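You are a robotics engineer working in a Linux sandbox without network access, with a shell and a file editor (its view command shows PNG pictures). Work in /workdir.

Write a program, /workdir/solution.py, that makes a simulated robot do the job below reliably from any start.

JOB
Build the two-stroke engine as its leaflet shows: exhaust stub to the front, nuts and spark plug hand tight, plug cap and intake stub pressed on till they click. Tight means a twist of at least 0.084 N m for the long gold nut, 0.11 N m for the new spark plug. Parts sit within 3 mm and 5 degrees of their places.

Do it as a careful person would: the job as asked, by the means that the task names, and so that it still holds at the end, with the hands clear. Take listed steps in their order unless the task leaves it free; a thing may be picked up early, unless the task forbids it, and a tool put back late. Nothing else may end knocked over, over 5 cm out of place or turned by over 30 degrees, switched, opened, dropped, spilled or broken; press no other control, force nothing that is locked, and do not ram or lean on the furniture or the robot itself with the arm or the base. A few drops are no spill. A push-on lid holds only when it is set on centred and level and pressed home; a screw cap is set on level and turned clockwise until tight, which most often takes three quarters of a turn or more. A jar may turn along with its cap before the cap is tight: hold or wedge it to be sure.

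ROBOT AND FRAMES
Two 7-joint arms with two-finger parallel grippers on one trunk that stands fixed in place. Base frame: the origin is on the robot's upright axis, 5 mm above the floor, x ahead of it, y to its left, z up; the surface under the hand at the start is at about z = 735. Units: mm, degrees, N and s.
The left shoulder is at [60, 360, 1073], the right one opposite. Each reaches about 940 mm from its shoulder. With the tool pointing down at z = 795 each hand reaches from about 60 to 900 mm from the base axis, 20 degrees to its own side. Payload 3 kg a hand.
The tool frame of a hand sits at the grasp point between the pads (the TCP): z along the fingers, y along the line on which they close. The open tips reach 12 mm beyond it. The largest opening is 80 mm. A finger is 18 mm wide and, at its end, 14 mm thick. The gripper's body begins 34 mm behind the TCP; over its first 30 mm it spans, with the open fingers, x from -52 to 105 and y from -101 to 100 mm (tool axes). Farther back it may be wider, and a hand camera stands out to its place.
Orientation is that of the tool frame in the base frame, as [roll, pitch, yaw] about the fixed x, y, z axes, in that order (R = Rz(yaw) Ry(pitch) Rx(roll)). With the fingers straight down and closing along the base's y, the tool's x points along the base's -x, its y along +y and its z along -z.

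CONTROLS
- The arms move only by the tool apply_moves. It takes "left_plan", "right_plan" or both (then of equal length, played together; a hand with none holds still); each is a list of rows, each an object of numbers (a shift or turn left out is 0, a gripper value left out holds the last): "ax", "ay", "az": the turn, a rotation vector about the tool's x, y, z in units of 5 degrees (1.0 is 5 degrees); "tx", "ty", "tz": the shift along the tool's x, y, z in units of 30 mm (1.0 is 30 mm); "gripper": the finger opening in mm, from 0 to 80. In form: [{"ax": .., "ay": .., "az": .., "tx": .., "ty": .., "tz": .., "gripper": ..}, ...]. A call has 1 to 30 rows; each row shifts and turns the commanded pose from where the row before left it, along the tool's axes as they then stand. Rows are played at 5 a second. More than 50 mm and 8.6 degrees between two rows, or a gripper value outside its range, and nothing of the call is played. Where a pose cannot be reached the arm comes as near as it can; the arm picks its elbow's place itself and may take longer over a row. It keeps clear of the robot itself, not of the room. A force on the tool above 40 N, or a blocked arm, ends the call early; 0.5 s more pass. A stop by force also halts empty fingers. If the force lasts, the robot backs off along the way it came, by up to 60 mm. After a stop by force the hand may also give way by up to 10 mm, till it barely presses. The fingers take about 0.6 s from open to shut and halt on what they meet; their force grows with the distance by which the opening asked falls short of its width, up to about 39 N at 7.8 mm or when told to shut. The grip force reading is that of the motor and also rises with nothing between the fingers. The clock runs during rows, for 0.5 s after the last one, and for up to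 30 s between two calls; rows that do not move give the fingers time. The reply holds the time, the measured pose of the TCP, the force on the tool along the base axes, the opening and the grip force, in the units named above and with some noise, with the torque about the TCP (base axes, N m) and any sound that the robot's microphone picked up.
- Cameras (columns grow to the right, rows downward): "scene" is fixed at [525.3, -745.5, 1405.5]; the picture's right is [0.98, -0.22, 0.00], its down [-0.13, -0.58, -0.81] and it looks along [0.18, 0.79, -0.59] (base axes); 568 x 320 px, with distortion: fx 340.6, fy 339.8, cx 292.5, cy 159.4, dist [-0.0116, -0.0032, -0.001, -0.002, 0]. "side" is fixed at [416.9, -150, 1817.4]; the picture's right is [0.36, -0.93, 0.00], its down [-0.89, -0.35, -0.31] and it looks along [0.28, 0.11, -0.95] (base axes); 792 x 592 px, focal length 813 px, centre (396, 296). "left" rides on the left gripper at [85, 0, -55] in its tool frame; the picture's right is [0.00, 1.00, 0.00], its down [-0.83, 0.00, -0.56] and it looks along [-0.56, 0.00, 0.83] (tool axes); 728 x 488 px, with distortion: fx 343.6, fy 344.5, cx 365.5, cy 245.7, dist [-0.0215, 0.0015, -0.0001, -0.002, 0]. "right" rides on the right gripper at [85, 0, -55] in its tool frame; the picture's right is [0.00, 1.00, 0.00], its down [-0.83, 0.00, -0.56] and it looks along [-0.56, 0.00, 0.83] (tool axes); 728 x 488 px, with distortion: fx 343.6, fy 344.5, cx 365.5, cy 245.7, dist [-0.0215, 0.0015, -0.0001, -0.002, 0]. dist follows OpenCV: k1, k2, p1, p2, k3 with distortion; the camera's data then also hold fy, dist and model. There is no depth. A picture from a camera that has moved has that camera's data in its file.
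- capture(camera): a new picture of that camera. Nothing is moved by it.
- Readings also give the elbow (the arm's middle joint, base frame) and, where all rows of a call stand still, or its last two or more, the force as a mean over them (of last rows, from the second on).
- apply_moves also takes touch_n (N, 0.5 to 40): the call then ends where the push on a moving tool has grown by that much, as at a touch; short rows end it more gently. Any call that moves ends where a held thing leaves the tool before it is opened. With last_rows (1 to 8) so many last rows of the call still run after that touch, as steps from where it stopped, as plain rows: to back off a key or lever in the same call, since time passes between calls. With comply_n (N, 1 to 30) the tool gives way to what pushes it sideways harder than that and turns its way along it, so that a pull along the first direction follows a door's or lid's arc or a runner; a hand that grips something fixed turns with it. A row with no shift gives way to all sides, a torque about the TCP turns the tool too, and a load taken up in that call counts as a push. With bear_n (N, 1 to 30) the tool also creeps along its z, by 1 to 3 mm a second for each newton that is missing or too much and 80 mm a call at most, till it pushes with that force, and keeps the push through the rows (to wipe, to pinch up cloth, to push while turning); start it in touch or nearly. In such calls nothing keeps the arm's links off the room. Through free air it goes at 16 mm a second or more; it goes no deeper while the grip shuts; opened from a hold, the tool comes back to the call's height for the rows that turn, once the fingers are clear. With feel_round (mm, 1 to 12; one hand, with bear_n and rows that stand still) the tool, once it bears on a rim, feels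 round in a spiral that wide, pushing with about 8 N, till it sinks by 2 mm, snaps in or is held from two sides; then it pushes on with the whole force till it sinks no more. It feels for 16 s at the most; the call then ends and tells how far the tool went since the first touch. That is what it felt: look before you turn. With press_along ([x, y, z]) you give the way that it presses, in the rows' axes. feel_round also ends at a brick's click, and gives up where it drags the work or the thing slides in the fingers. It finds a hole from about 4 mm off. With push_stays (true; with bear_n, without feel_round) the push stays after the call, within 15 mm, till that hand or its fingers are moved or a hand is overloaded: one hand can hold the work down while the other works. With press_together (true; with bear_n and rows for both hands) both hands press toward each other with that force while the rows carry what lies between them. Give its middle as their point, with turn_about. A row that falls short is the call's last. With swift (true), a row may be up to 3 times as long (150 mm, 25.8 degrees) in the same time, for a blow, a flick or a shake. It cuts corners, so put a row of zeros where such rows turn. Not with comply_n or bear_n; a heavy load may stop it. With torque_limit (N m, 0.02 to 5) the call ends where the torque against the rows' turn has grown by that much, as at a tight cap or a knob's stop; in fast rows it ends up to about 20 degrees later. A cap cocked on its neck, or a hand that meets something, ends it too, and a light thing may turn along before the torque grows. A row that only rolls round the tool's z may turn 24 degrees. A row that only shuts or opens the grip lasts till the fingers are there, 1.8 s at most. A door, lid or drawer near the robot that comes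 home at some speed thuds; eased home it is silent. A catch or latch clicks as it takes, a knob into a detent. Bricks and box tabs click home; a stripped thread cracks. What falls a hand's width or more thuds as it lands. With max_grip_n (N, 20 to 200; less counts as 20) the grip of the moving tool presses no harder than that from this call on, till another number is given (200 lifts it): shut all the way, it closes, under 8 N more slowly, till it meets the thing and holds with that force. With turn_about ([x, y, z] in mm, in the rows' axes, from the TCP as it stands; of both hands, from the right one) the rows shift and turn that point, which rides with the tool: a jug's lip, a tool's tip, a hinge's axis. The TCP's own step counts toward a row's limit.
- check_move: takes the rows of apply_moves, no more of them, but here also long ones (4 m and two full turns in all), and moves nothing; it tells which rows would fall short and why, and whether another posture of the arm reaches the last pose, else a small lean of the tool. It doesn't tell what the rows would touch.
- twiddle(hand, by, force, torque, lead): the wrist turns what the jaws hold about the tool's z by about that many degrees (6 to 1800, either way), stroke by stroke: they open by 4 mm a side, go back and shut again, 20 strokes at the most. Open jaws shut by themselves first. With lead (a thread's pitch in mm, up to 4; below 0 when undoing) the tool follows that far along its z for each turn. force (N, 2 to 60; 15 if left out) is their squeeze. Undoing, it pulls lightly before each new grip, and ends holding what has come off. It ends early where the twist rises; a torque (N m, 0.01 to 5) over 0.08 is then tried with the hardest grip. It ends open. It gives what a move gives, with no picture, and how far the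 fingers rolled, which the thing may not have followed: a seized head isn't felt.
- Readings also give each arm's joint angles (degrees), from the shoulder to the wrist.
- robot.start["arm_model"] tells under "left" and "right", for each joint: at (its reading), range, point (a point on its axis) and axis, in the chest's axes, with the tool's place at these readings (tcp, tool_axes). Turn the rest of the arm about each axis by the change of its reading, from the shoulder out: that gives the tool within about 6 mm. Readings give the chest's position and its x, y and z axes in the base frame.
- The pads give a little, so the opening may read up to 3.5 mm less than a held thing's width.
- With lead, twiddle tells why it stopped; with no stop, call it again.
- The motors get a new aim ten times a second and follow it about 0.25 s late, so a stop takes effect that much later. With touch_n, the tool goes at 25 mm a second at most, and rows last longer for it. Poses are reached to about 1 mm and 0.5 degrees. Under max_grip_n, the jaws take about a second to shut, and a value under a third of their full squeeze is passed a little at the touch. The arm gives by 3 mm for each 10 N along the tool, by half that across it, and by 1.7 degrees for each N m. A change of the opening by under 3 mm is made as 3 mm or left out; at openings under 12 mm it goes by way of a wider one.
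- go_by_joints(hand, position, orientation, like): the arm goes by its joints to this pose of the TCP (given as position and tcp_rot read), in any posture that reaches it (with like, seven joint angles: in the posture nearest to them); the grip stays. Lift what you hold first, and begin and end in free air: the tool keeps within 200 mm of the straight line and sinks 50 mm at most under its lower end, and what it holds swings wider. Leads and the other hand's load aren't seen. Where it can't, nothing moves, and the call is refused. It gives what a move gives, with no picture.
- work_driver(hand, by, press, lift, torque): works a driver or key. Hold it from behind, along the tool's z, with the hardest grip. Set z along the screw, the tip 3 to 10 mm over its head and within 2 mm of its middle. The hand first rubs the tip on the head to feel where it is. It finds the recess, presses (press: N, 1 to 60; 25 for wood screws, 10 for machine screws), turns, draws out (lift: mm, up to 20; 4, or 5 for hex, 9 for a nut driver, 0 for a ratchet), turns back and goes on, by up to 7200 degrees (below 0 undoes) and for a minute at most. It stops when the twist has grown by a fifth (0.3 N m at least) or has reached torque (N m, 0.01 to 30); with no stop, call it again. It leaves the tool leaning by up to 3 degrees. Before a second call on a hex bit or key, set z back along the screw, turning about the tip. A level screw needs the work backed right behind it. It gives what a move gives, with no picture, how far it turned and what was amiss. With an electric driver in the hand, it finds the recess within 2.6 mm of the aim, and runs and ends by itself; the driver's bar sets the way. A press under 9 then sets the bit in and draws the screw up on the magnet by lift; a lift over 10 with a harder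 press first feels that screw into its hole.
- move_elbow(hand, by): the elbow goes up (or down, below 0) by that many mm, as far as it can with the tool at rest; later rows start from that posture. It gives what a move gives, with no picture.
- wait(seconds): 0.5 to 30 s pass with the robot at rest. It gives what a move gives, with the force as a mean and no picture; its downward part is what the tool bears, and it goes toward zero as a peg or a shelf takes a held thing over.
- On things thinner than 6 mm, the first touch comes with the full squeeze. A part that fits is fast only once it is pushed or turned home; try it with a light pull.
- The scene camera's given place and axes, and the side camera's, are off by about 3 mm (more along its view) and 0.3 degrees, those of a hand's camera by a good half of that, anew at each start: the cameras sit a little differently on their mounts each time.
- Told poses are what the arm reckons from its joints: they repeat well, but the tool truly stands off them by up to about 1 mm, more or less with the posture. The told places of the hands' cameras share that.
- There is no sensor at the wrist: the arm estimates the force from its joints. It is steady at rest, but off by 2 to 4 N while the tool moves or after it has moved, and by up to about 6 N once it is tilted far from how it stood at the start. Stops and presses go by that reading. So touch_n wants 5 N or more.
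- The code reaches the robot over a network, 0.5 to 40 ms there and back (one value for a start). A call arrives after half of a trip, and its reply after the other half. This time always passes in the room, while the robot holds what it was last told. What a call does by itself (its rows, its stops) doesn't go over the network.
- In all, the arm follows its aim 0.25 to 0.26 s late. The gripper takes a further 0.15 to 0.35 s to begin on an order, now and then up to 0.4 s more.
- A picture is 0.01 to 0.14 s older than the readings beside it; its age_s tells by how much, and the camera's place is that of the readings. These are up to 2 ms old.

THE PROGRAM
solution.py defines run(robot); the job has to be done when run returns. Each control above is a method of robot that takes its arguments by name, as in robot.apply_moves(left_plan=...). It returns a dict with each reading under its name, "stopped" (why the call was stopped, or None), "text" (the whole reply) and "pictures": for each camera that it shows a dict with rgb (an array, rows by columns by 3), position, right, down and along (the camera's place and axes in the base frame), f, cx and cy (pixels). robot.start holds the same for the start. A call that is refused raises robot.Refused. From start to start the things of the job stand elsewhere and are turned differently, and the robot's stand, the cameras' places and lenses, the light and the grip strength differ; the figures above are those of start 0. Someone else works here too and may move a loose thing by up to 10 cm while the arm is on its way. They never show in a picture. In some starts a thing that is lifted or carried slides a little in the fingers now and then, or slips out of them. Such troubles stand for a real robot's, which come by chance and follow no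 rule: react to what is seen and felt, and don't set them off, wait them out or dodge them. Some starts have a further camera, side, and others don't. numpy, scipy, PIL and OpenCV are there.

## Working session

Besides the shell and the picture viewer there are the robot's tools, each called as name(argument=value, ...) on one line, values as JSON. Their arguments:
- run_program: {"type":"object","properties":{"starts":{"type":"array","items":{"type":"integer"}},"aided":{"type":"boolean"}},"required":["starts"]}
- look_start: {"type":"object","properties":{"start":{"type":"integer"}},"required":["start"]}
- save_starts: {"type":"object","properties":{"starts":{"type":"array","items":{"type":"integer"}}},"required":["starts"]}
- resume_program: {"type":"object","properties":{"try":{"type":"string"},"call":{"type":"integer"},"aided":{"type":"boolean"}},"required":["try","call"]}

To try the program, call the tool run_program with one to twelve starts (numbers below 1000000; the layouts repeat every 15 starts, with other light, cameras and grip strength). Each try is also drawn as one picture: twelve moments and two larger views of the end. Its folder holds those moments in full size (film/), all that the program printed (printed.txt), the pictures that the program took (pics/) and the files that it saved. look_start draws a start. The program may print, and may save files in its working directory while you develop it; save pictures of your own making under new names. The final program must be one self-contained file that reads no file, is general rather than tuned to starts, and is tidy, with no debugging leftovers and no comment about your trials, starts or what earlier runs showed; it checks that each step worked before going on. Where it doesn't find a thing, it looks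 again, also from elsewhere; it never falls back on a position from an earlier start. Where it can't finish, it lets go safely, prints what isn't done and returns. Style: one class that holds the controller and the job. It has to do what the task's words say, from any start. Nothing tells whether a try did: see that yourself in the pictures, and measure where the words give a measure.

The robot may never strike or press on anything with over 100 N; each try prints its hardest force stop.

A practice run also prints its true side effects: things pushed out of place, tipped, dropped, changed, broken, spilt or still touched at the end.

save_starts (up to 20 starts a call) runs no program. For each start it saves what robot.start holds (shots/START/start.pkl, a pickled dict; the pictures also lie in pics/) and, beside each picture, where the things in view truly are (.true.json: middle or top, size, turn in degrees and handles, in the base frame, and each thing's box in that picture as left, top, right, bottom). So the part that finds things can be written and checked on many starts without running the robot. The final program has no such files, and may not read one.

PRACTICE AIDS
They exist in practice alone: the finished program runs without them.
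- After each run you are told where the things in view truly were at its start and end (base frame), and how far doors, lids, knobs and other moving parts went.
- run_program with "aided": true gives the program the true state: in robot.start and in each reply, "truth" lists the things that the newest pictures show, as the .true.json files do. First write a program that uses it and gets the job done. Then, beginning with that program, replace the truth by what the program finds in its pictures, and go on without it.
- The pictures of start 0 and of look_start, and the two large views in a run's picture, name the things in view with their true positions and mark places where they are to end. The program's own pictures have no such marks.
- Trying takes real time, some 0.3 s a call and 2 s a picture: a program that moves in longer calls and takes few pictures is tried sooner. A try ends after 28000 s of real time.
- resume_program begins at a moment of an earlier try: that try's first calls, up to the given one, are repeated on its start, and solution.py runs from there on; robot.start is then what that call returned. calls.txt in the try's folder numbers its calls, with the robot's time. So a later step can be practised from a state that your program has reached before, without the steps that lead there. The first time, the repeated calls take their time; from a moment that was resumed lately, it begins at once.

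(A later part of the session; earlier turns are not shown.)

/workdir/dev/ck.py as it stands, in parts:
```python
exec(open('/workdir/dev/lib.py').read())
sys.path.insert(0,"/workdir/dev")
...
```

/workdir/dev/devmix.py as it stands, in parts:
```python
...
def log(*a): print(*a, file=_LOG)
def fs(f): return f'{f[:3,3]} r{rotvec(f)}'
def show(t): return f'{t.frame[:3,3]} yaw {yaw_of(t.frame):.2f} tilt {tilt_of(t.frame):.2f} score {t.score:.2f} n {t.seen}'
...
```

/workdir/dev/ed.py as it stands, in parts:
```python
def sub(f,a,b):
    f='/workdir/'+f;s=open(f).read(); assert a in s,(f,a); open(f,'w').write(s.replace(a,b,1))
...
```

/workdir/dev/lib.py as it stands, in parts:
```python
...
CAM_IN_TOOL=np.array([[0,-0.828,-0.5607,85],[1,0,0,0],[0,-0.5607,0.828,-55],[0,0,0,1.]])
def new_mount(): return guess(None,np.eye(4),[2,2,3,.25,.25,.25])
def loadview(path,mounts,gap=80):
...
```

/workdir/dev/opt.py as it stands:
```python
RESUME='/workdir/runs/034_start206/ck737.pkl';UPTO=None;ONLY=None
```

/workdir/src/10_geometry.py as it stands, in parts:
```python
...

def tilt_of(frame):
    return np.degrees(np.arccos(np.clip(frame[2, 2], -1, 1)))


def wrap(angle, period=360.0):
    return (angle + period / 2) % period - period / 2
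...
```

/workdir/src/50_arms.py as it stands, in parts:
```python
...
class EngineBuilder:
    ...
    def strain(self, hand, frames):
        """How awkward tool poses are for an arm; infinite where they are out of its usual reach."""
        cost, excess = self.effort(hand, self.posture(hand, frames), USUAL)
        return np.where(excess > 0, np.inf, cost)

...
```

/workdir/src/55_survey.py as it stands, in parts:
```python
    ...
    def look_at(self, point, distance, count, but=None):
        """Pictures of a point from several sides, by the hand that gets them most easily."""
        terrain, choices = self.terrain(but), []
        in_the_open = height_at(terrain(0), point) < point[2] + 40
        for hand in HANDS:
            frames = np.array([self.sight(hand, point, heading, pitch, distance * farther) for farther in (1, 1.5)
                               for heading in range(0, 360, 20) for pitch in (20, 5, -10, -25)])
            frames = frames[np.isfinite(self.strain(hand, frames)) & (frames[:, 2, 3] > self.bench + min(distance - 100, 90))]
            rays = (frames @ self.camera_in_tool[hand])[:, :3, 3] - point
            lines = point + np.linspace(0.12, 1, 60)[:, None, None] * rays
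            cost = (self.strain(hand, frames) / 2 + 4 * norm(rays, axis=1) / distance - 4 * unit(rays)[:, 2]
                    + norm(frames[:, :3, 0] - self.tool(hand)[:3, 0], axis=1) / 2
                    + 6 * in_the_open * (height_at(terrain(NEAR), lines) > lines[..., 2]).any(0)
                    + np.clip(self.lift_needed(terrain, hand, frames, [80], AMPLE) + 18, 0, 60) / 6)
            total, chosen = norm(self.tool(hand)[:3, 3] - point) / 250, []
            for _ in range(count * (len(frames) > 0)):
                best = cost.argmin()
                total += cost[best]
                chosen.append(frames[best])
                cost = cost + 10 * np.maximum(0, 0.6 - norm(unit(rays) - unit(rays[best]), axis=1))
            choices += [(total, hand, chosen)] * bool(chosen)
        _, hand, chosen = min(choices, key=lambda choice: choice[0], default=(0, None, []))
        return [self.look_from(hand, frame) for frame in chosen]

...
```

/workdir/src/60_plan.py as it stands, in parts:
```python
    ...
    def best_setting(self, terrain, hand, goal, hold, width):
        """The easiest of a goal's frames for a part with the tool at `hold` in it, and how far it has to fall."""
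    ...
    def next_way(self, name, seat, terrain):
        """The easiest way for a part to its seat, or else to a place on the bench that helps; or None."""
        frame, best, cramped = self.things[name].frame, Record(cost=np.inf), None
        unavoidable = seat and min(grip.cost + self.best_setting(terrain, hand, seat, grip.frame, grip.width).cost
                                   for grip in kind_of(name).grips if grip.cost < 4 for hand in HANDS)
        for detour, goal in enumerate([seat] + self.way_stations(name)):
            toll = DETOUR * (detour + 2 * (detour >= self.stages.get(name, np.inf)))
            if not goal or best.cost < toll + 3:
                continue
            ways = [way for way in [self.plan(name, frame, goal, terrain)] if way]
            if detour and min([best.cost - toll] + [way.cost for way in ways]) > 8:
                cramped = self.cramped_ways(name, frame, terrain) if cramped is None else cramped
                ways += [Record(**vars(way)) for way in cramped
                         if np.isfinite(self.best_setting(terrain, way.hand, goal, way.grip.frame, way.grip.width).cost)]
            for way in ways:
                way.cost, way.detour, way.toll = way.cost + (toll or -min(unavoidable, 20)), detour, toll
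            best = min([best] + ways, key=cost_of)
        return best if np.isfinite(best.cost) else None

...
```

```bash
cd /workdir; cat > /tmp/e.py <<'E'
exec(open('dev/ed.py').read())
G,P,S,L,H,J,A='src/10_geometry.py','src/20_parts.py','src/55_survey.py','src/60_plan.py','src/70_handle.py','src/80_job.py','src/50_arms.py'
T='''def tilt_of(frame):
    return np.degrees(np.arccos(np.clip(frame[2, 2], -1, 1)))


'''
sub(G,T,'')
sub('dev/devmix.py','def fs(f)',T+'def fs(f)')
sub('dev/lib.py','def new_mount',T+'def new_mount')
sub(S,'''            frames = frames[np.isfinite(self.strain(hand, frames)) & (frames[:, 2, 3] > self.bench + min(distance - 100, 90))]
''','''            frames = frames[frames[:, 2, 3] > self.bench + min(distance - 100, 90)]
            frames = frames[np.isfinite(self.strain(hand, frames))]
''')
sub(L,'''                         if np.isfinite(self.best_setting(terrain, way.hand, goal, way.grip.frame, way.grip.width).cost)]''',
'''                         if self.best_setting(terrain, way.hand, goal, way.grip.frame, way.grip.width).cost < np.inf]''')
E
python3 /tmp/e.py; echo "RESUME=None;UPTO=None;ONLY=None" > dev/opt.py; dev/mk.sh dev/devmix.py dev/opt.py dev/j1.py; free -m
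```

```text
2114 solution.py
               total        used        free      shared  buff/cache   available
Mem:            3984         327        3686          13         191        3657
Swap:              0           0           0
```

run_program(starts=[214,220,221,222,223,224,225,226,227,228])

```text
start 214: the program ran to its end; ended at 1796 s after 722 calls; force stops 0; side effects: none; picture: runs/039_start214/film.png
truly, at the start (base frame, mm): green base gasket middle [737.0, 361.0, 757.0], turned -92.0 degrees; copper head gasket middle [847.0, 357.0, 757.0], turned -92.0 degrees; finned cylinder barrel middle [441.0, 60.0, 771.0], turned -67.0 degrees; small finned head middle [751.0, 224.0, 753.0], turned 167.0 degrees; hollow dowel middle [598.0, -367.0, 748.0], turned -87.0 degrees; hollow dowel middle [778.0, -396.0, 748.0], turned 44.0 degrees; thick black washer middle [645.0, -150.0, 765.0], turned -106.0 degrees; thick black washer middle [631.0, -198.0, 765.0], turned -106.0 degrees; thick black washer middle [617.0, -246.0, 765.0], turned -106.0 degrees; thick black washer middle [604.0, -294.0, 765.0], turned -106.0 degrees; reed valve middle [781.0, -26.0, 757.0], turned 92.0 degrees; long gold nut middle [595.0, -135.0, 763.0], turned -106.0 degrees; long gold nut middle [581.0, -184.0, 763.0], turned -106.0 degrees; long gold nut middle [567.0, -232.0, 763.0], turned -106.0 degrees; long gold nut middle [554.0, -280.0, 763.0], turned -106.0 degrees; new spark plug middle [675.0, -262.0, 780.0], turned -106.0 degrees
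truly, at the end (base frame, mm): green base gasket middle [666.0, 52.0, 833.0], turned -101.0 degrees; copper head gasket middle [666.0, 52.0, 897.0], turned -101.0 degrees; finned cylinder barrel middle [657.0, 54.0, 865.0], turned -101.0 degrees; small finned head middle [666.0, 52.0, 910.0], turned -101.0 degrees; hollow dowel middle [644.0, 85.0, 835.0], turned -53.0 degrees; hollow dowel middle [688.0, 20.0, 836.0], turned 74.0 degrees; thick black washer middle [699.0, 74.0, 925.0], turned -87.0 degrees; thick black washer middle [634.0, 30.0, 925.0], turned -56.0 degrees; thick black washer middle [688.0, 20.0, 925.0], turned -86.0 degrees; thick black washer middle [644.0, 85.0, 925.0], turned -66.0 degrees; reed valve middle [651.0, -28.0, 803.0], turned 80.0 degrees; long gold nut middle [699.0, 74.0, 935.0], turned -82.0 degrees; long gold nut middle [633.0, 30.0, 935.0], turned -113.0 degrees; long gold nut middle [688.0, 19.0, 935.0], turned -137.0 degrees; long gold nut middle [644.0, 85.0, 935.0], turned -118.0 degrees; new spark plug middle [666.0, 52.0, 944.0], turned -66.0 degrees
fitted 18

start 220: the program ran to its end; ended at 2142 s after 915 calls; force stops 0; side effects: none; picture: runs/039_start220/film.png
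truly, at the start (base frame, mm): green base gasket middle [580.0, 348.0, 762.0], turned -82.0 degrees; copper head gasket middle [689.0, 363.0, 762.0], turned -82.0 degrees; finned cylinder barrel middle [553.0, 180.0, 776.0], turned -44.0 degrees; small finned head middle [715.0, 217.0, 758.0], turned 122.0 degrees; hollow dowel middle [788.0, 66.0, 752.0], turned 26.0 degrees; hollow dowel middle [851.0, 38.0, 752.0], turned -85.0 degrees; thick black washer middle [770.0, -179.0, 769.0], turned -83.0 degrees; thick black washer middle [776.0, -229.0, 769.0], turned -83.0 degrees; thick black washer middle [782.0, -278.0, 769.0], turned -83.0 degrees; thick black washer middle [789.0, -328.0, 769.0], turned -83.0 degrees; reed valve middle [868.0, -22.0, 761.0], turned -165.0 degrees; long gold nut middle [718.0, -185.0, 768.0], turned -83.0 degrees; long gold nut middle [725.0, -235.0, 768.0], turned -83.0 degrees; long gold nut middle [731.0, -285.0, 768.0], turned -83.0 degrees; long gold nut middle [737.0, -334.0, 768.0], turned -83.0 degrees; new spark plug middle [842.0, -271.0, 784.0], turned -83.0 degrees
truly, at the end (base frame, mm): green base gasket middle [704.0, 35.0, 838.0], turned -78.0 degrees; copper head gasket middle [705.0, 35.0, 901.0], turned -78.0 degrees; finned cylinder barrel middle [696.0, 33.0, 869.0], turned -78.0 degrees; small finned head middle [705.0, 34.0, 915.0], turned 102.0 degrees; hollow dowel middle [738.0, 13.0, 839.0], turned 146.0 degrees; hollow dowel middle [671.0, 56.0, 840.0], turned -84.0 degrees; thick black washer middle [725.0, 68.0, 929.0], turned -71.0 degrees; thick black washer middle [683.0, 2.0, 929.0], turned -74.0 degrees; thick black washer middle [737.0, 13.0, 929.0], turned -64.0 degrees; thick black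 washer middle [670.0, 56.0, 929.0], turned -48.0 degrees; reed valve middle [722.0, -46.0, 807.0], turned 102.0 degrees; long gold nut middle [726.0, 68.0, 940.0], turned -118.0 degrees; long gold nut middle [683.0, 1.0, 940.0], turned -57.0 degrees; long gold nut middle [737.0, 13.0, 940.0], turned -80.0 degrees; long gold nut middle [671.0, 56.0, 940.0], turned -63.0 degrees; new spark plug middle [705.0, 34.0, 948.0], turned -37.0 degrees
The reed valve: it was no longer at its place.
The dowel: it slipped out of the fingers.
The cylinder barrel: it does not sit right.
fitted 18

start 221: the program ran to its end; ended at 1074 s after 463 calls; force stops 0; side effects: tyre gauge was pushed out of place; picture: runs/039_start221/film.png
truly, at the start (base frame, mm): green base gasket middle [737.0, 140.0, 762.0], turned -102.0 degrees; copper head gasket middle [845.0, 117.0, 762.0], turned -102.0 degrees; finned cylinder barrel middle [509.0, -202.0, 776.0], turned -42.0 degrees; small finned head middle [796.0, -7.0, 758.0], turned 93.0 degrees; hollow dowel middle [827.0, -193.0, 753.0], turned -73.0 degrees; hollow dowel middle [712.0, -135.0, 761.0], turned 88.0 degrees; thick black washer middle [558.0, -369.0, 770.0], turned -100.0 degrees; thick black washer middle [550.0, -419.0, 770.0], turned -100.0 degrees; thick black washer middle [541.0, -468.0, 770.0], turned -100.0 degrees; thick black washer middle [532.0, -517.0, 770.0], turned -100.0 degrees; reed valve middle [773.0, -463.0, 762.0], turned -90.0 degrees; long gold nut middle [507.0, -360.0, 768.0], turned -100.0 degrees; long gold nut middle [499.0, -409.0, 768.0], turned -100.0 degrees; long gold nut middle [490.0, -459.0, 768.0], turned -100.0 degrees; long gold nut middle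 [481.0, -508.0, 768.0], turned -100.0 degrees; new spark plug middle [600.0, -478.0, 784.0], turned -100.0 degrees
truly, at the end (base frame, mm): green base gasket middle [737.0, 140.0, 762.0], turned -102.0 degrees; copper head gasket middle [845.0, 117.0, 762.0], turned -102.0 degrees; finned cylinder barrel middle [509.0, -202.0, 776.0], turned -42.0 degrees; small finned head middle [796.0, -7.0, 758.0], turned 93.0 degrees; hollow dowel middle [701.0, -211.0, 840.0], turned -18.0 degrees; hollow dowel middle [688.0, -138.0, 761.0], turned 93.0 degrees; thick black washer middle [558.0, -369.0, 770.0], turned -100.0 degrees; thick black washer middle [550.0, -419.0, 770.0], turned -100.0 degrees; thick black washer middle [541.0, -468.0, 770.0], turned -100.0 degrees; thick black washer middle [532.0, -517.0, 770.0], turned -100.0 degrees; reed valve middle [773.0, -463.0, 762.0], turned -90.0 degrees; long gold nut middle [507.0, -360.0, 768.0], turned -100.0 degrees; long gold nut middle [499.0, -409.0, 768.0], turned -100.0 degrees; long gold nut middle [490.0, -459.0, 768.0], turned -100.0 degrees; long gold nut middle [481.0, -508.0, 768.0], turned -100.0 degrees; new spark plug middle [600.0, -478.0, 784.0], turned -100.0 degrees
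The dowel: the fingers did not close on it.
The dowel: the hand could not get at it.
The dowel: the hand could not get at it.
The dowel: it was not quite where it had been seen.
The dowel: the hand could not get at it.
The dowel: it was not quite where it had been seen.
The dowel: the hand could not get at it.
The dowel: the hand could not get at it.
The dowel: the fingers did not close on it.
FAILED Setback('the fingers did not close on it')
fitted 1

start 222: the program ran to its end; ended at 1790 s after 741 calls; force stops 0; side effects: none; picture: runs/039_start222/film.png
truly, at the start (base frame, mm): green base gasket middle [699.0, 389.0, 751.0], turned -95.0 degrees; copper head gasket middle [808.0, 380.0, 751.0], turned -95.0 degrees; finned cylinder barrel middle [464.0, 47.0, 765.0], turned 3.0 degrees; small finned head middle [729.0, 246.0, 747.0], turned -49.0 degrees; hollow dowel middle [815.0, -37.0, 742.0], turned 30.0 degrees; hollow dowel middle [801.0, -75.0, 742.0], turned 149.0 degrees; thick black washer middle [567.0, -128.0, 759.0], turned -87.0 degrees; thick black washer middle [569.0, -177.0, 759.0], turned -87.0 degrees; thick black washer middle [572.0, -227.0, 759.0], turned -87.0 degrees; thick black washer middle [575.0, -277.0, 759.0], turned -87.0 degrees; reed valve middle [776.0, 106.0, 751.0], turned -169.0 degrees; long gold nut middle [515.0, -130.0, 757.0], turned -87.0 degrees; long gold nut middle [517.0, -180.0, 757.0], turned -87.0 degrees; long gold nut middle [520.0, -230.0, 757.0], turned -87.0 degrees; long gold nut middle [523.0, -280.0, 757.0], turned -87.0 degrees; new spark plug middle [632.0, -224.0, 774.0], turned -87.0 degrees
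truly, at the end (base frame, mm): green base gasket middle [653.0, 61.0, 827.0], turned -92.0 degrees; finned cylinder barrel middle [644.0, 60.0, 859.0], turned -91.0 degrees; small finned head middle [653.0, 61.0, 904.0], turned -91.0 degrees; hollow dowel middle [626.0, 89.0, 829.0], turned -18.0 degrees; hollow dowel middle [681.0, 32.0, 829.0], turned 168.0 degrees; thick black washer middle [681.0, 88.0, 919.0], turned -56.0 degrees; thick black washer middle [625.0, 33.0, 919.0], turned -67.0 degrees; thick black washer middle [681.0, 32.0, 919.0], turned -69.0 degrees; thick black washer middle [626.0, 89.0, 919.0], turned -68.0 degrees; reed valve middle [652.0, -22.0, 797.0], turned 89.0 degrees; long gold nut middle [681.0, 88.0, 929.0], turned -73.0 degrees; long gold nut middle [624.0, 33.0, 929.0], turned -88.0 degrees; long gold nut middle [680.0, 32.0, 929.0], turned -82.0 degrees; long gold nut middle [625.0, 89.0, 929.0], turned 11.0 degrees; new spark plug middle [653.0, 61.0, 938.0], turned -69.0 degrees; red plug cap middle [653.0, 61.0, 963.0], turned -53.0 degrees
fitted 18

start 223: the program ran to its end; ended at 1934 s after 763 calls; force stops 1, the hardest at 40 N; side effects: none; picture: runs/039_start223/film.png
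truly, at the start (base frame, mm): green base gasket middle [811.0, 338.0, 752.0], turned -107.0 degrees; copper head gasket middle [916.0, 305.0, 752.0], turned -107.0 degrees; finned cylinder barrel middle [513.0, 216.0, 767.0], turned -71.0 degrees; small finned head middle [701.0, 199.0, 749.0], turned 124.0 degrees; hollow dowel middle [490.0, -173.0, 743.0], turned 31.0 degrees; hollow dowel middle [750.0, -409.0, 743.0], turned 25.0 degrees; thick black washer middle [636.0, -174.0, 760.0], turned -100.0 degrees; thick black washer middle [627.0, -223.0, 760.0], turned -100.0 degrees; thick black washer middle [618.0, -272.0, 760.0], turned -100.0 degrees; thick black washer middle [609.0, -322.0, 760.0], turned -100.0 degrees; reed valve middle [840.0, -346.0, 752.0], turned 108.0 degrees; long gold nut middle [585.0, -165.0, 759.0], turned -100.0 degrees; long gold nut middle [576.0, -214.0, 759.0], turned -100.0 degrees; long gold nut middle [567.0, -263.0, 759.0], turned -100.0 degrees; long gold nut middle [558.0, -312.0, 759.0], turned -100.0 degrees; new spark plug middle [677.0, -283.0, 775.0], turned -100.0 degrees
truly, at the end (base frame, mm): green base gasket middle [662.0, 27.0, 828.0], turned -100.0 degrees; copper head gasket middle [662.0, 27.0, 892.0], turned -100.0 degrees; finned cylinder barrel middle [653.0, 29.0, 860.0], turned -100.0 degrees; small finned head middle [661.0, 28.0, 906.0], turned 80.0 degrees; hollow dowel middle [685.0, -6.0, 831.0], turned 47.0 degrees; hollow dowel middle [639.0, 59.0, 830.0], turned 20.0 degrees; thick black washer middle [695.0, 50.0, 920.0], turned -100.0 degrees; thick black washer middle [629.0, 5.0, 920.0], turned -57.0 degrees; thick black washer middle [685.0, -5.0, 920.0], turned -85.0 degrees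; thick black washer middle [639.0, 60.0, 920.0], turned -70.0 degrees; reed valve middle [648.0, -53.0, 798.0], turned 80.0 degrees; long gold nut middle [694.0, 49.0, 931.0], turned -81.0 degrees; long gold nut middle [629.0, 4.0, 931.0], turned -111.0 degrees; long gold nut middle [684.0, -6.0, 931.0], turned -136.0 degrees; long gold nut middle [639.0, 59.0, 931.0], turned -58.0 degrees; new spark plug middle [661.0, 28.0, 939.0], turned -65.0 degrees
The reed valve: it was no longer at its place.
fitted 18

start 224: the program ran to its end; ended at 1805 s after 735 calls; force stops 0; side effects: none; picture: runs/039_start224/film.png
truly, at the start (base frame, mm): green base gasket middle [579.0, 506.0, 754.0], turned -81.0 degrees; copper head gasket middle [688.0, 524.0, 754.0], turned -81.0 degrees; finned cylinder barrel middle [397.0, 303.0, 768.0], turned 134.0 degrees; small finned head middle [669.0, 387.0, 750.0], turned -167.0 degrees; hollow dowel middle [533.0, -100.0, 745.0], turned -158.0 degrees; hollow dowel middle [568.0, 37.0, 742.0], turned 113.0 degrees; thick black washer middle [657.0, -30.0, 762.0], turned -90.0 degrees; thick black washer middle [657.0, -80.0, 762.0], turned -90.0 degrees; thick black washer middle [657.0, -130.0, 762.0], turned -90.0 degrees; thick black washer middle [657.0, -180.0, 762.0], turned -90.0 degrees; reed valve middle [501.0, 121.0, 754.0], turned 81.0 degrees; long gold nut middle [605.0, -30.0, 760.0], turned -90.0 degrees; long gold nut middle [605.0, -80.0, 760.0], turned -90.0 degrees; long gold nut middle [605.0, -130.0, 760.0], turned -90.0 degrees; long gold nut middle [605.0, -180.0, 760.0], turned -90.0 degrees; new spark plug middle [717.0, -130.0, 777.0], turned -90.0 degrees
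truly, at the end (base frame, mm): green base gasket middle [615.0, 170.0, 830.0], turned -79.0 degrees; copper head gasket middle [615.0, 170.0, 894.0], turned -79.0 degrees; finned cylinder barrel middle [606.0, 168.0, 862.0], turned -79.0 degrees; small finned head middle [616.0, 171.0, 907.0], turned -79.0 degrees; hollow dowel middle [649.0, 148.0, 832.0], turned -141.0 degrees; hollow dowel middle [583.0, 192.0, 832.0], turned -131.0 degrees; thick black washer middle [638.0, 203.0, 922.0], turned -64.0 degrees; thick black washer middle [593.0, 138.0, 922.0], turned -57.0 degrees; thick black washer middle [648.0, 148.0, 922.0], turned -49.0 degrees; thick black washer middle [583.0, 193.0, 922.0], turned -60.0 degrees; reed valve middle [631.0, 90.0, 800.0], turned 101.0 degrees; long gold nut middle [638.0, 203.0, 932.0], turned -61.0 degrees; long gold nut middle [593.0, 137.0, 932.0], turned -75.0 degrees; long gold nut middle [648.0, 148.0, 932.0], turned -85.0 degrees; long gold nut middle [583.0, 192.0, 932.0], turned -67.0 degrees; new spark plug middle [616.0, 171.0, 941.0], turned -58.0 degrees
fitted 18

start 225: the program ran to its end; ended at 197 s after 88 calls; force stops 0; side effects: none; picture: runs/039_start225/film.png
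truly, at the start (base frame, mm): green base gasket middle [594.0, 343.0, 763.0], turned -70.0 degrees; copper head gasket middle [698.0, 380.0, 763.0], turned -70.0 degrees; finned cylinder barrel middle [515.0, 138.0, 777.0], turned 10.0 degrees; small finned head middle [654.0, 212.0, 759.0], turned -102.0 degrees; hollow dowel middle [782.0, 155.0, 754.0], turned 56.0 degrees; hollow dowel middle [763.0, -50.0, 754.0], turned 81.0 degrees; thick black washer middle [719.0, -180.0, 771.0], turned -78.0 degrees; thick black washer middle [730.0, -229.0, 771.0], turned -78.0 degrees; thick black washer middle [740.0, -278.0, 771.0], turned -78.0 degrees; thick black washer middle [751.0, -327.0, 771.0], turned -78.0 degrees; reed valve middle [804.0, 37.0, 763.0], turned -60.0 degrees; long gold nut middle [668.0, -191.0, 769.0], turned -78.0 degrees; long gold nut middle [679.0, -240.0, 769.0], turned -78.0 degrees; long gold nut middle [689.0, -289.0, 769.0], turned -78.0 degrees; long gold nut middle [700.0, -338.0, 769.0], turned -78.0 degrees; new spark plug middle [799.0, -265.0, 786.0], turned -78.0 degrees
truly, at the end (base frame, mm): green base gasket middle [594.0, 343.0, 763.0], turned -70.0 degrees; copper head gasket middle [698.0, 380.0, 763.0], turned -70.0 degrees; finned cylinder barrel middle [515.0, 138.0, 777.0], turned 10.0 degrees; small finned head middle [654.0, 212.0, 759.0], turned -102.0 degrees; hollow dowel middle [782.0, 155.0, 754.0], turned 56.0 degrees; hollow dowel middle [763.0, -50.0, 754.0], turned 81.0 degrees; thick black washer middle [719.0, -180.0, 771.0], turned -78.0 degrees; thick black washer middle [730.0, -229.0, 771.0], turned -78.0 degrees; thick black washer middle [740.0, -278.0, 771.0], turned -78.0 degrees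; thick black washer middle [751.0, -327.0, 771.0], turned -78.0 degrees; reed valve middle [804.0, 37.0, 763.0], turned -60.0 degrees; long gold nut middle [668.0, -191.0, 769.0], turned -78.0 degrees; long gold nut middle [679.0, -240.0, 769.0], turned -78.0 degrees; long gold nut middle [689.0, -289.0, 769.0], turned -78.0 degrees; long gold nut middle [700.0, -338.0, 769.0], turned -78.0 degrees; new spark plug middle [799.0, -265.0, 786.0], turned -78.0 degrees
FAILED IndexError('boolean index did not match indexed array along axis 0; size of axis is 24 but size of corresponding boolean axis is 4')
fitted 0

start 226: the program ran to its end; ended at 2112 s after 891 calls; force stops 0; side effects: none; picture: runs/039_start226/film.png
truly, at the start (base frame, mm): green base gasket middle [508.0, 292.0, 747.0], turned -76.0 degrees; copper head gasket middle [614.0, 319.0, 747.0], turned -76.0 degrees; finned cylinder barrel middle [802.0, -56.0, 761.0], turned -16.0 degrees; small finned head middle [747.0, 176.0, 743.0], turned -92.0 degrees; hollow dowel middle [944.0, -315.0, 738.0], turned 164.0 degrees; hollow dowel middle [836.0, -405.0, 738.0], turned -125.0 degrees; thick black washer middle [715.0, -199.0, 755.0], turned -76.0 degrees; thick black washer middle [727.0, -247.0, 755.0], turned -76.0 degrees; thick black washer middle [738.0, -296.0, 755.0], turned -76.0 degrees; thick black washer middle [750.0, -344.0, 755.0], turned -76.0 degrees; reed valve middle [480.0, -157.0, 747.0], turned -177.0 degrees; long gold nut middle [664.0, -211.0, 753.0], turned -76.0 degrees; long gold nut middle [676.0, -260.0, 753.0], turned -76.0 degrees; long gold nut middle [688.0, -308.0, 753.0], turned -76.0 degrees; long gold nut middle [700.0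, -357.0, 753.0], turned -76.0 degrees; new spark plug middle [797.0, -282.0, 770.0], turned -76.0 degrees
truly, at the end (base frame, mm): green base gasket middle [677.0, -1.0, 823.0], turned -80.0 degrees; copper head gasket middle [676.0, -1.0, 887.0], turned 10.0 degrees; finned cylinder barrel middle [667.0, -2.0, 855.0], turned -81.0 degrees; small finned head middle [676.0, -1.0, 900.0], turned -79.0 degrees; hollow dowel middle [644.0, 22.0, 825.0], turned 32.0 degrees; hollow dowel middle [709.0, -24.0, 825.0], turned -125.0 degrees; thick black washer middle [698.0, 31.0, 915.0], turned -55.0 degrees; thick black washer middle [654.0, -33.0, 915.0], turned -50.0 degrees; thick black washer middle [709.0, -24.0, 915.0], turned -48.0 degrees; thick black washer middle [644.0, 22.0, 915.0], turned -50.0 degrees; reed valve middle [691.0, -83.0, 793.0], turned 100.0 degrees; long gold nut middle [699.0, 31.0, 925.0], turned -61.0 degrees; long gold nut middle [653.0, -34.0, 925.0], turned -60.0 degrees; long gold nut middle [708.0, -24.0, 925.0], turned -69.0 degrees; long gold nut middle [643.0, 21.0, 925.0], turned -66.0 degrees; new spark plug middle [676.0, -1.0, 934.0], turned -41.0 degrees
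The plug cap: it slipped out of the fingers.
The copper head gasket: it slipped out of the fingers.
The copper head gasket: it slipped out of the fingers.
The washer: it slipped out of the fingers.
fitted 18

start 227: the program ran to its end; ended at 1801 s after 748 calls; force stops 0; side effects: none; picture: runs/039_start227/film.png
truly, at the start (base frame, mm): green base gasket middle [550.0, 398.0, 757.0], turned -78.0 degrees; copper head gasket middle [658.0, 421.0, 757.0], turned -78.0 degrees; finned cylinder barrel middle [543.0, 139.0, 771.0], turned 119.0 degrees; small finned head middle [680.0, 280.0, 753.0], turned -52.0 degrees; hollow dowel middle [752.0, -340.0, 747.0], turned -17.0 degrees; hollow dowel middle [776.0, 82.0, 747.0], turned -141.0 degrees; thick black washer middle [708.0, -104.0, 764.0], turned -74.0 degrees; thick black washer middle [722.0, -152.0, 764.0], turned -74.0 degrees; thick black washer middle [736.0, -200.0, 764.0], turned -74.0 degrees; thick black washer middle [749.0, -248.0, 764.0], turned -74.0 degrees; reed valve middle [509.0, -18.0, 756.0], turned -26.0 degrees; long gold nut middle [658.0, -118.0, 763.0], turned -74.0 degrees; long gold nut middle [672.0, -166.0, 763.0], turned -74.0 degrees; long gold nut middle [686.0, -214.0, 763.0], turned -74.0 degrees; long gold nut middle [699.0, -262.0, 763.0], turned -74.0 degrees; new spark plug middle [793.0, -183.0, 779.0], turned -74.0 degrees
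truly, at the end (base frame, mm): green base gasket middle [677.0, 84.0, 833.0], turned -76.0 degrees; copper head gasket middle [676.0, 84.0, 896.0], turned -76.0 degrees; finned cylinder barrel middle [668.0, 82.0, 864.0], turned -77.0 degrees; small finned head middle [676.0, 84.0, 910.0], turned -77.0 degrees; hollow dowel middle [710.0, 63.0, 836.0], turned -3.0 degrees; thick black washer middle [697.0, 117.0, 924.0], turned -62.0 degrees; thick black washer middle [656.0, 50.0, 924.0], turned -70.0 degrees; thick black washer middle [710.0, 63.0, 924.0], turned -46.0 degrees; thick black washer middle [642.0, 104.0, 924.0], turned -46.0 degrees; reed valve middle [696.0, 4.0, 802.0], turned -76.0 degrees; long gold nut middle [697.0, 118.0, 935.0], turned -73.0 degrees; long gold nut middle [655.0, 50.0, 935.0], turned -58.0 degrees; long gold nut middle [710.0, 63.0, 935.0], turned -128.0 degrees; long gold nut middle [642.0, 105.0, 935.0], turned -64.0 degrees; new spark plug middle [676.0, 84.0, 943.0], turned -34.0 degrees; red plug cap middle [676.0, 84.0, 969.0], turned -49.0 degrees
fitted 18

start 228: the program ran to its end; ended at 1991 s after 821 calls; force stops 0; side effects: none; picture: runs/039_start228/film.png
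truly, at the start (base frame, mm): green base gasket middle [813.0, 275.0, 766.0], turned -98.0 degrees; copper head gasket middle [922.0, 260.0, 766.0], turned -98.0 degrees; finned cylinder barrel middle [524.0, 114.0, 780.0], turned 118.0 degrees; small finned head middle [764.0, 159.0, 762.0], turned -80.0 degrees; hollow dowel middle [751.0, -30.0, 757.0], turned 75.0 degrees; hollow dowel middle [537.0, -32.0, 757.0], turned 10.0 degrees; thick black washer middle [535.0, -197.0, 774.0], turned -97.0 degrees; thick black washer middle [530.0, -246.0, 774.0], turned -97.0 degrees; thick black washer middle [524.0, -296.0, 774.0], turned -97.0 degrees; thick black washer middle [518.0, -346.0, 774.0], turned -97.0 degrees; reed valve middle [829.0, -116.0, 766.0], turned -110.0 degrees; long gold nut middle [484.0, -190.0, 772.0], turned -96.0 degrees; long gold nut middle [478.0, -240.0, 772.0], turned -97.0 degrees; long gold nut middle [472.0, -290.0, 772.0], turned -97.0 degrees; long gold nut middle [466.0, -340.0, 772.0], turned -97.0 degrees; new spark plug middle [584.0, -303.0, 789.0], turned -97.0 degrees
truly, at the end (base frame, mm): green base gasket middle [664.0, -26.0, 842.0], turned -97.0 degrees; copper head gasket middle [664.0, -27.0, 906.0], turned -98.0 degrees; finned cylinder barrel middle [654.0, -24.0, 874.0], turned -98.0 degrees; small finned head middle [665.0, -27.0, 919.0], turned -98.0 degrees; thick black washer middle [696.0, -2.0, 934.0], turned -62.0 degrees; thick black washer middle [632.0, -50.0, 934.0], turned -78.0 degrees; thick black washer middle [688.0, -58.0, 934.0], turned -79.0 degrees; thick black washer middle [641.0, 5.0, 934.0], turned -76.0 degrees; reed valve middle [653.0, -108.0, 812.0], turned 82.0 degrees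; long gold nut middle [696.0, -2.0, 944.0], turned -93.0 degrees; long gold nut middle [632.0, -50.0, 944.0], turned -91.0 degrees; long gold nut middle [688.0, -58.0, 944.0], turned -85.0 degrees; long gold nut middle [640.0, 6.0, 944.0], turned -39.0 degrees; new spark plug middle [665.0, -27.0, 953.0], turned -77.0 degrees; red plug cap middle [665.0, -27.0, 978.0], turned -62.0 degrees; black intake stub middle [653.0, -108.0, 841.0], turned -69.0 degrees
The dowel: it had to be put aside.
fitted 18
```

```bash
cd /workdir && ls runs | tail -12 && tail -40 runs/039_start225/log.txt | cut -c1-220
```

```text
037_start219
038_start206
039_start214
039_start220
039_start221
039_start222
039_start223
039_start224
039_start225
039_start226
039_start227
039_start228
  #38 joints right [  9.  24.  17. 101.   8.  48. -65.] [-1.  0.  1. -0.  0. -0. -0.]
  #39 joints right [ 25.  24.  -0. 101.  17.  50. -71.] [ 0. -0. -0.  0.  0. -0. -0.]
 spot #54 barrel [514.37 147.52 747.12] yaw 9.78 tilt 0.02 score 0.84 n 4646
 spot #54 head [654.06 211.77 746.75] yaw 77.46 tilt 0.02 score 0.92 n 2624
 spot #54 reed [804.26  36.89 746.74] yaw 120.17 tilt 0.01 score 0.89 n 821
 spot #54 dowel 1 [763.39 -50.21 746.71] yaw 0.00 tilt 0.00 score 0.72 n 393
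  #56 joints right [ -9. -34. -13. 134.  -7.  80.  -4.] [-0.  0.  0. -0.  0.  0. -0.]
  #57 joints right [-25. -33.  -0. 134.   0.  79. -11.] [ 1.  0. -1. -0. -1.  0.  0.]
  #64 joints left [  2.  49.  15.  83.  -6.  42. -44.] [-0.  0.  0. -0.  0.  0. -0.]
  #65 joints left [ 14.  48.   0.  83.  11.  43. -53.] [ 1. -0. -1.  0.  1. -0. -0.]
  #74 joints left [  1.  25. -16. 121.  17.  39.  33.] [ 0. -0. -0.  0. -0.  0. -0.]
  #75 joints left [-15.  24.  -0. 122.   6.  38.  41.] [-0.  0.  0. -0. -0.  1. -0.]
Traceback (most recent call last):
  File "solution.py", line 2110, in run
    s.read_start(); s.survey(); s.clear_the_engine()
                    ~~~~~~~~^^
  File "solution.py", line 2063, in new
    t0 = time.process_time(); r = old(s, *a, **k); s.dt = time.process_time() - t0
                                  ~~~^^^^^^^^^^^^
  File "solution.py", line 1452, in survey
    if (thing := self.spot(name, views, case.frame[:2, 3] - (0, 50), (350, 520))).score > SURE:
                 ~~~~~~~~~^^^^^^^^^^^^^^^^^^^^^^^^^^^^^^^^^^^^^^^^^^^^^^^^^^^^^^
  File "solution.py", line 2063, in new
    t0 = time.process_time(); r = old(s, *a, **k); s.dt = time.process_time() - t0
                                  ~~~^^^^^^^^^^^^
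  File "solution.py", line 1395, in spot
    for again in self.likeliest(name, self.fits_round(name, thing, closer), closer, middle[:2], [reach] * 2, 1):
                 ~~~~~~~~~~~~~~^^^^^^^^^^^^^^^^^^^^^^^^^^^^^^^^^^^^^^^^^^^^^^^^^^^^^^^^^^^^^^^^^^^^^^^^^^^^^^^^
  File "solution.py", line 1379, in likeliest
    fits += self.odd_fits(name, views, oddness, centre, half, 2 * count - 1)
  File "solution.py", line 1342, in odd_fits
    for place in grid[peaks][np.argsort(-ground[peaks])[:count]]:
                 ~~~~^^^^^^^
IndexError: boolean index did not match indexed array along axis 0; size of axis is 24 but size of corresponding boolean axis is 4

PRINT FAILED IndexError('boolean index did not match indexed array along axis 0; size of axis is 24 but size of corresponding boolean axis is 4')
PRINT fitted 0
```

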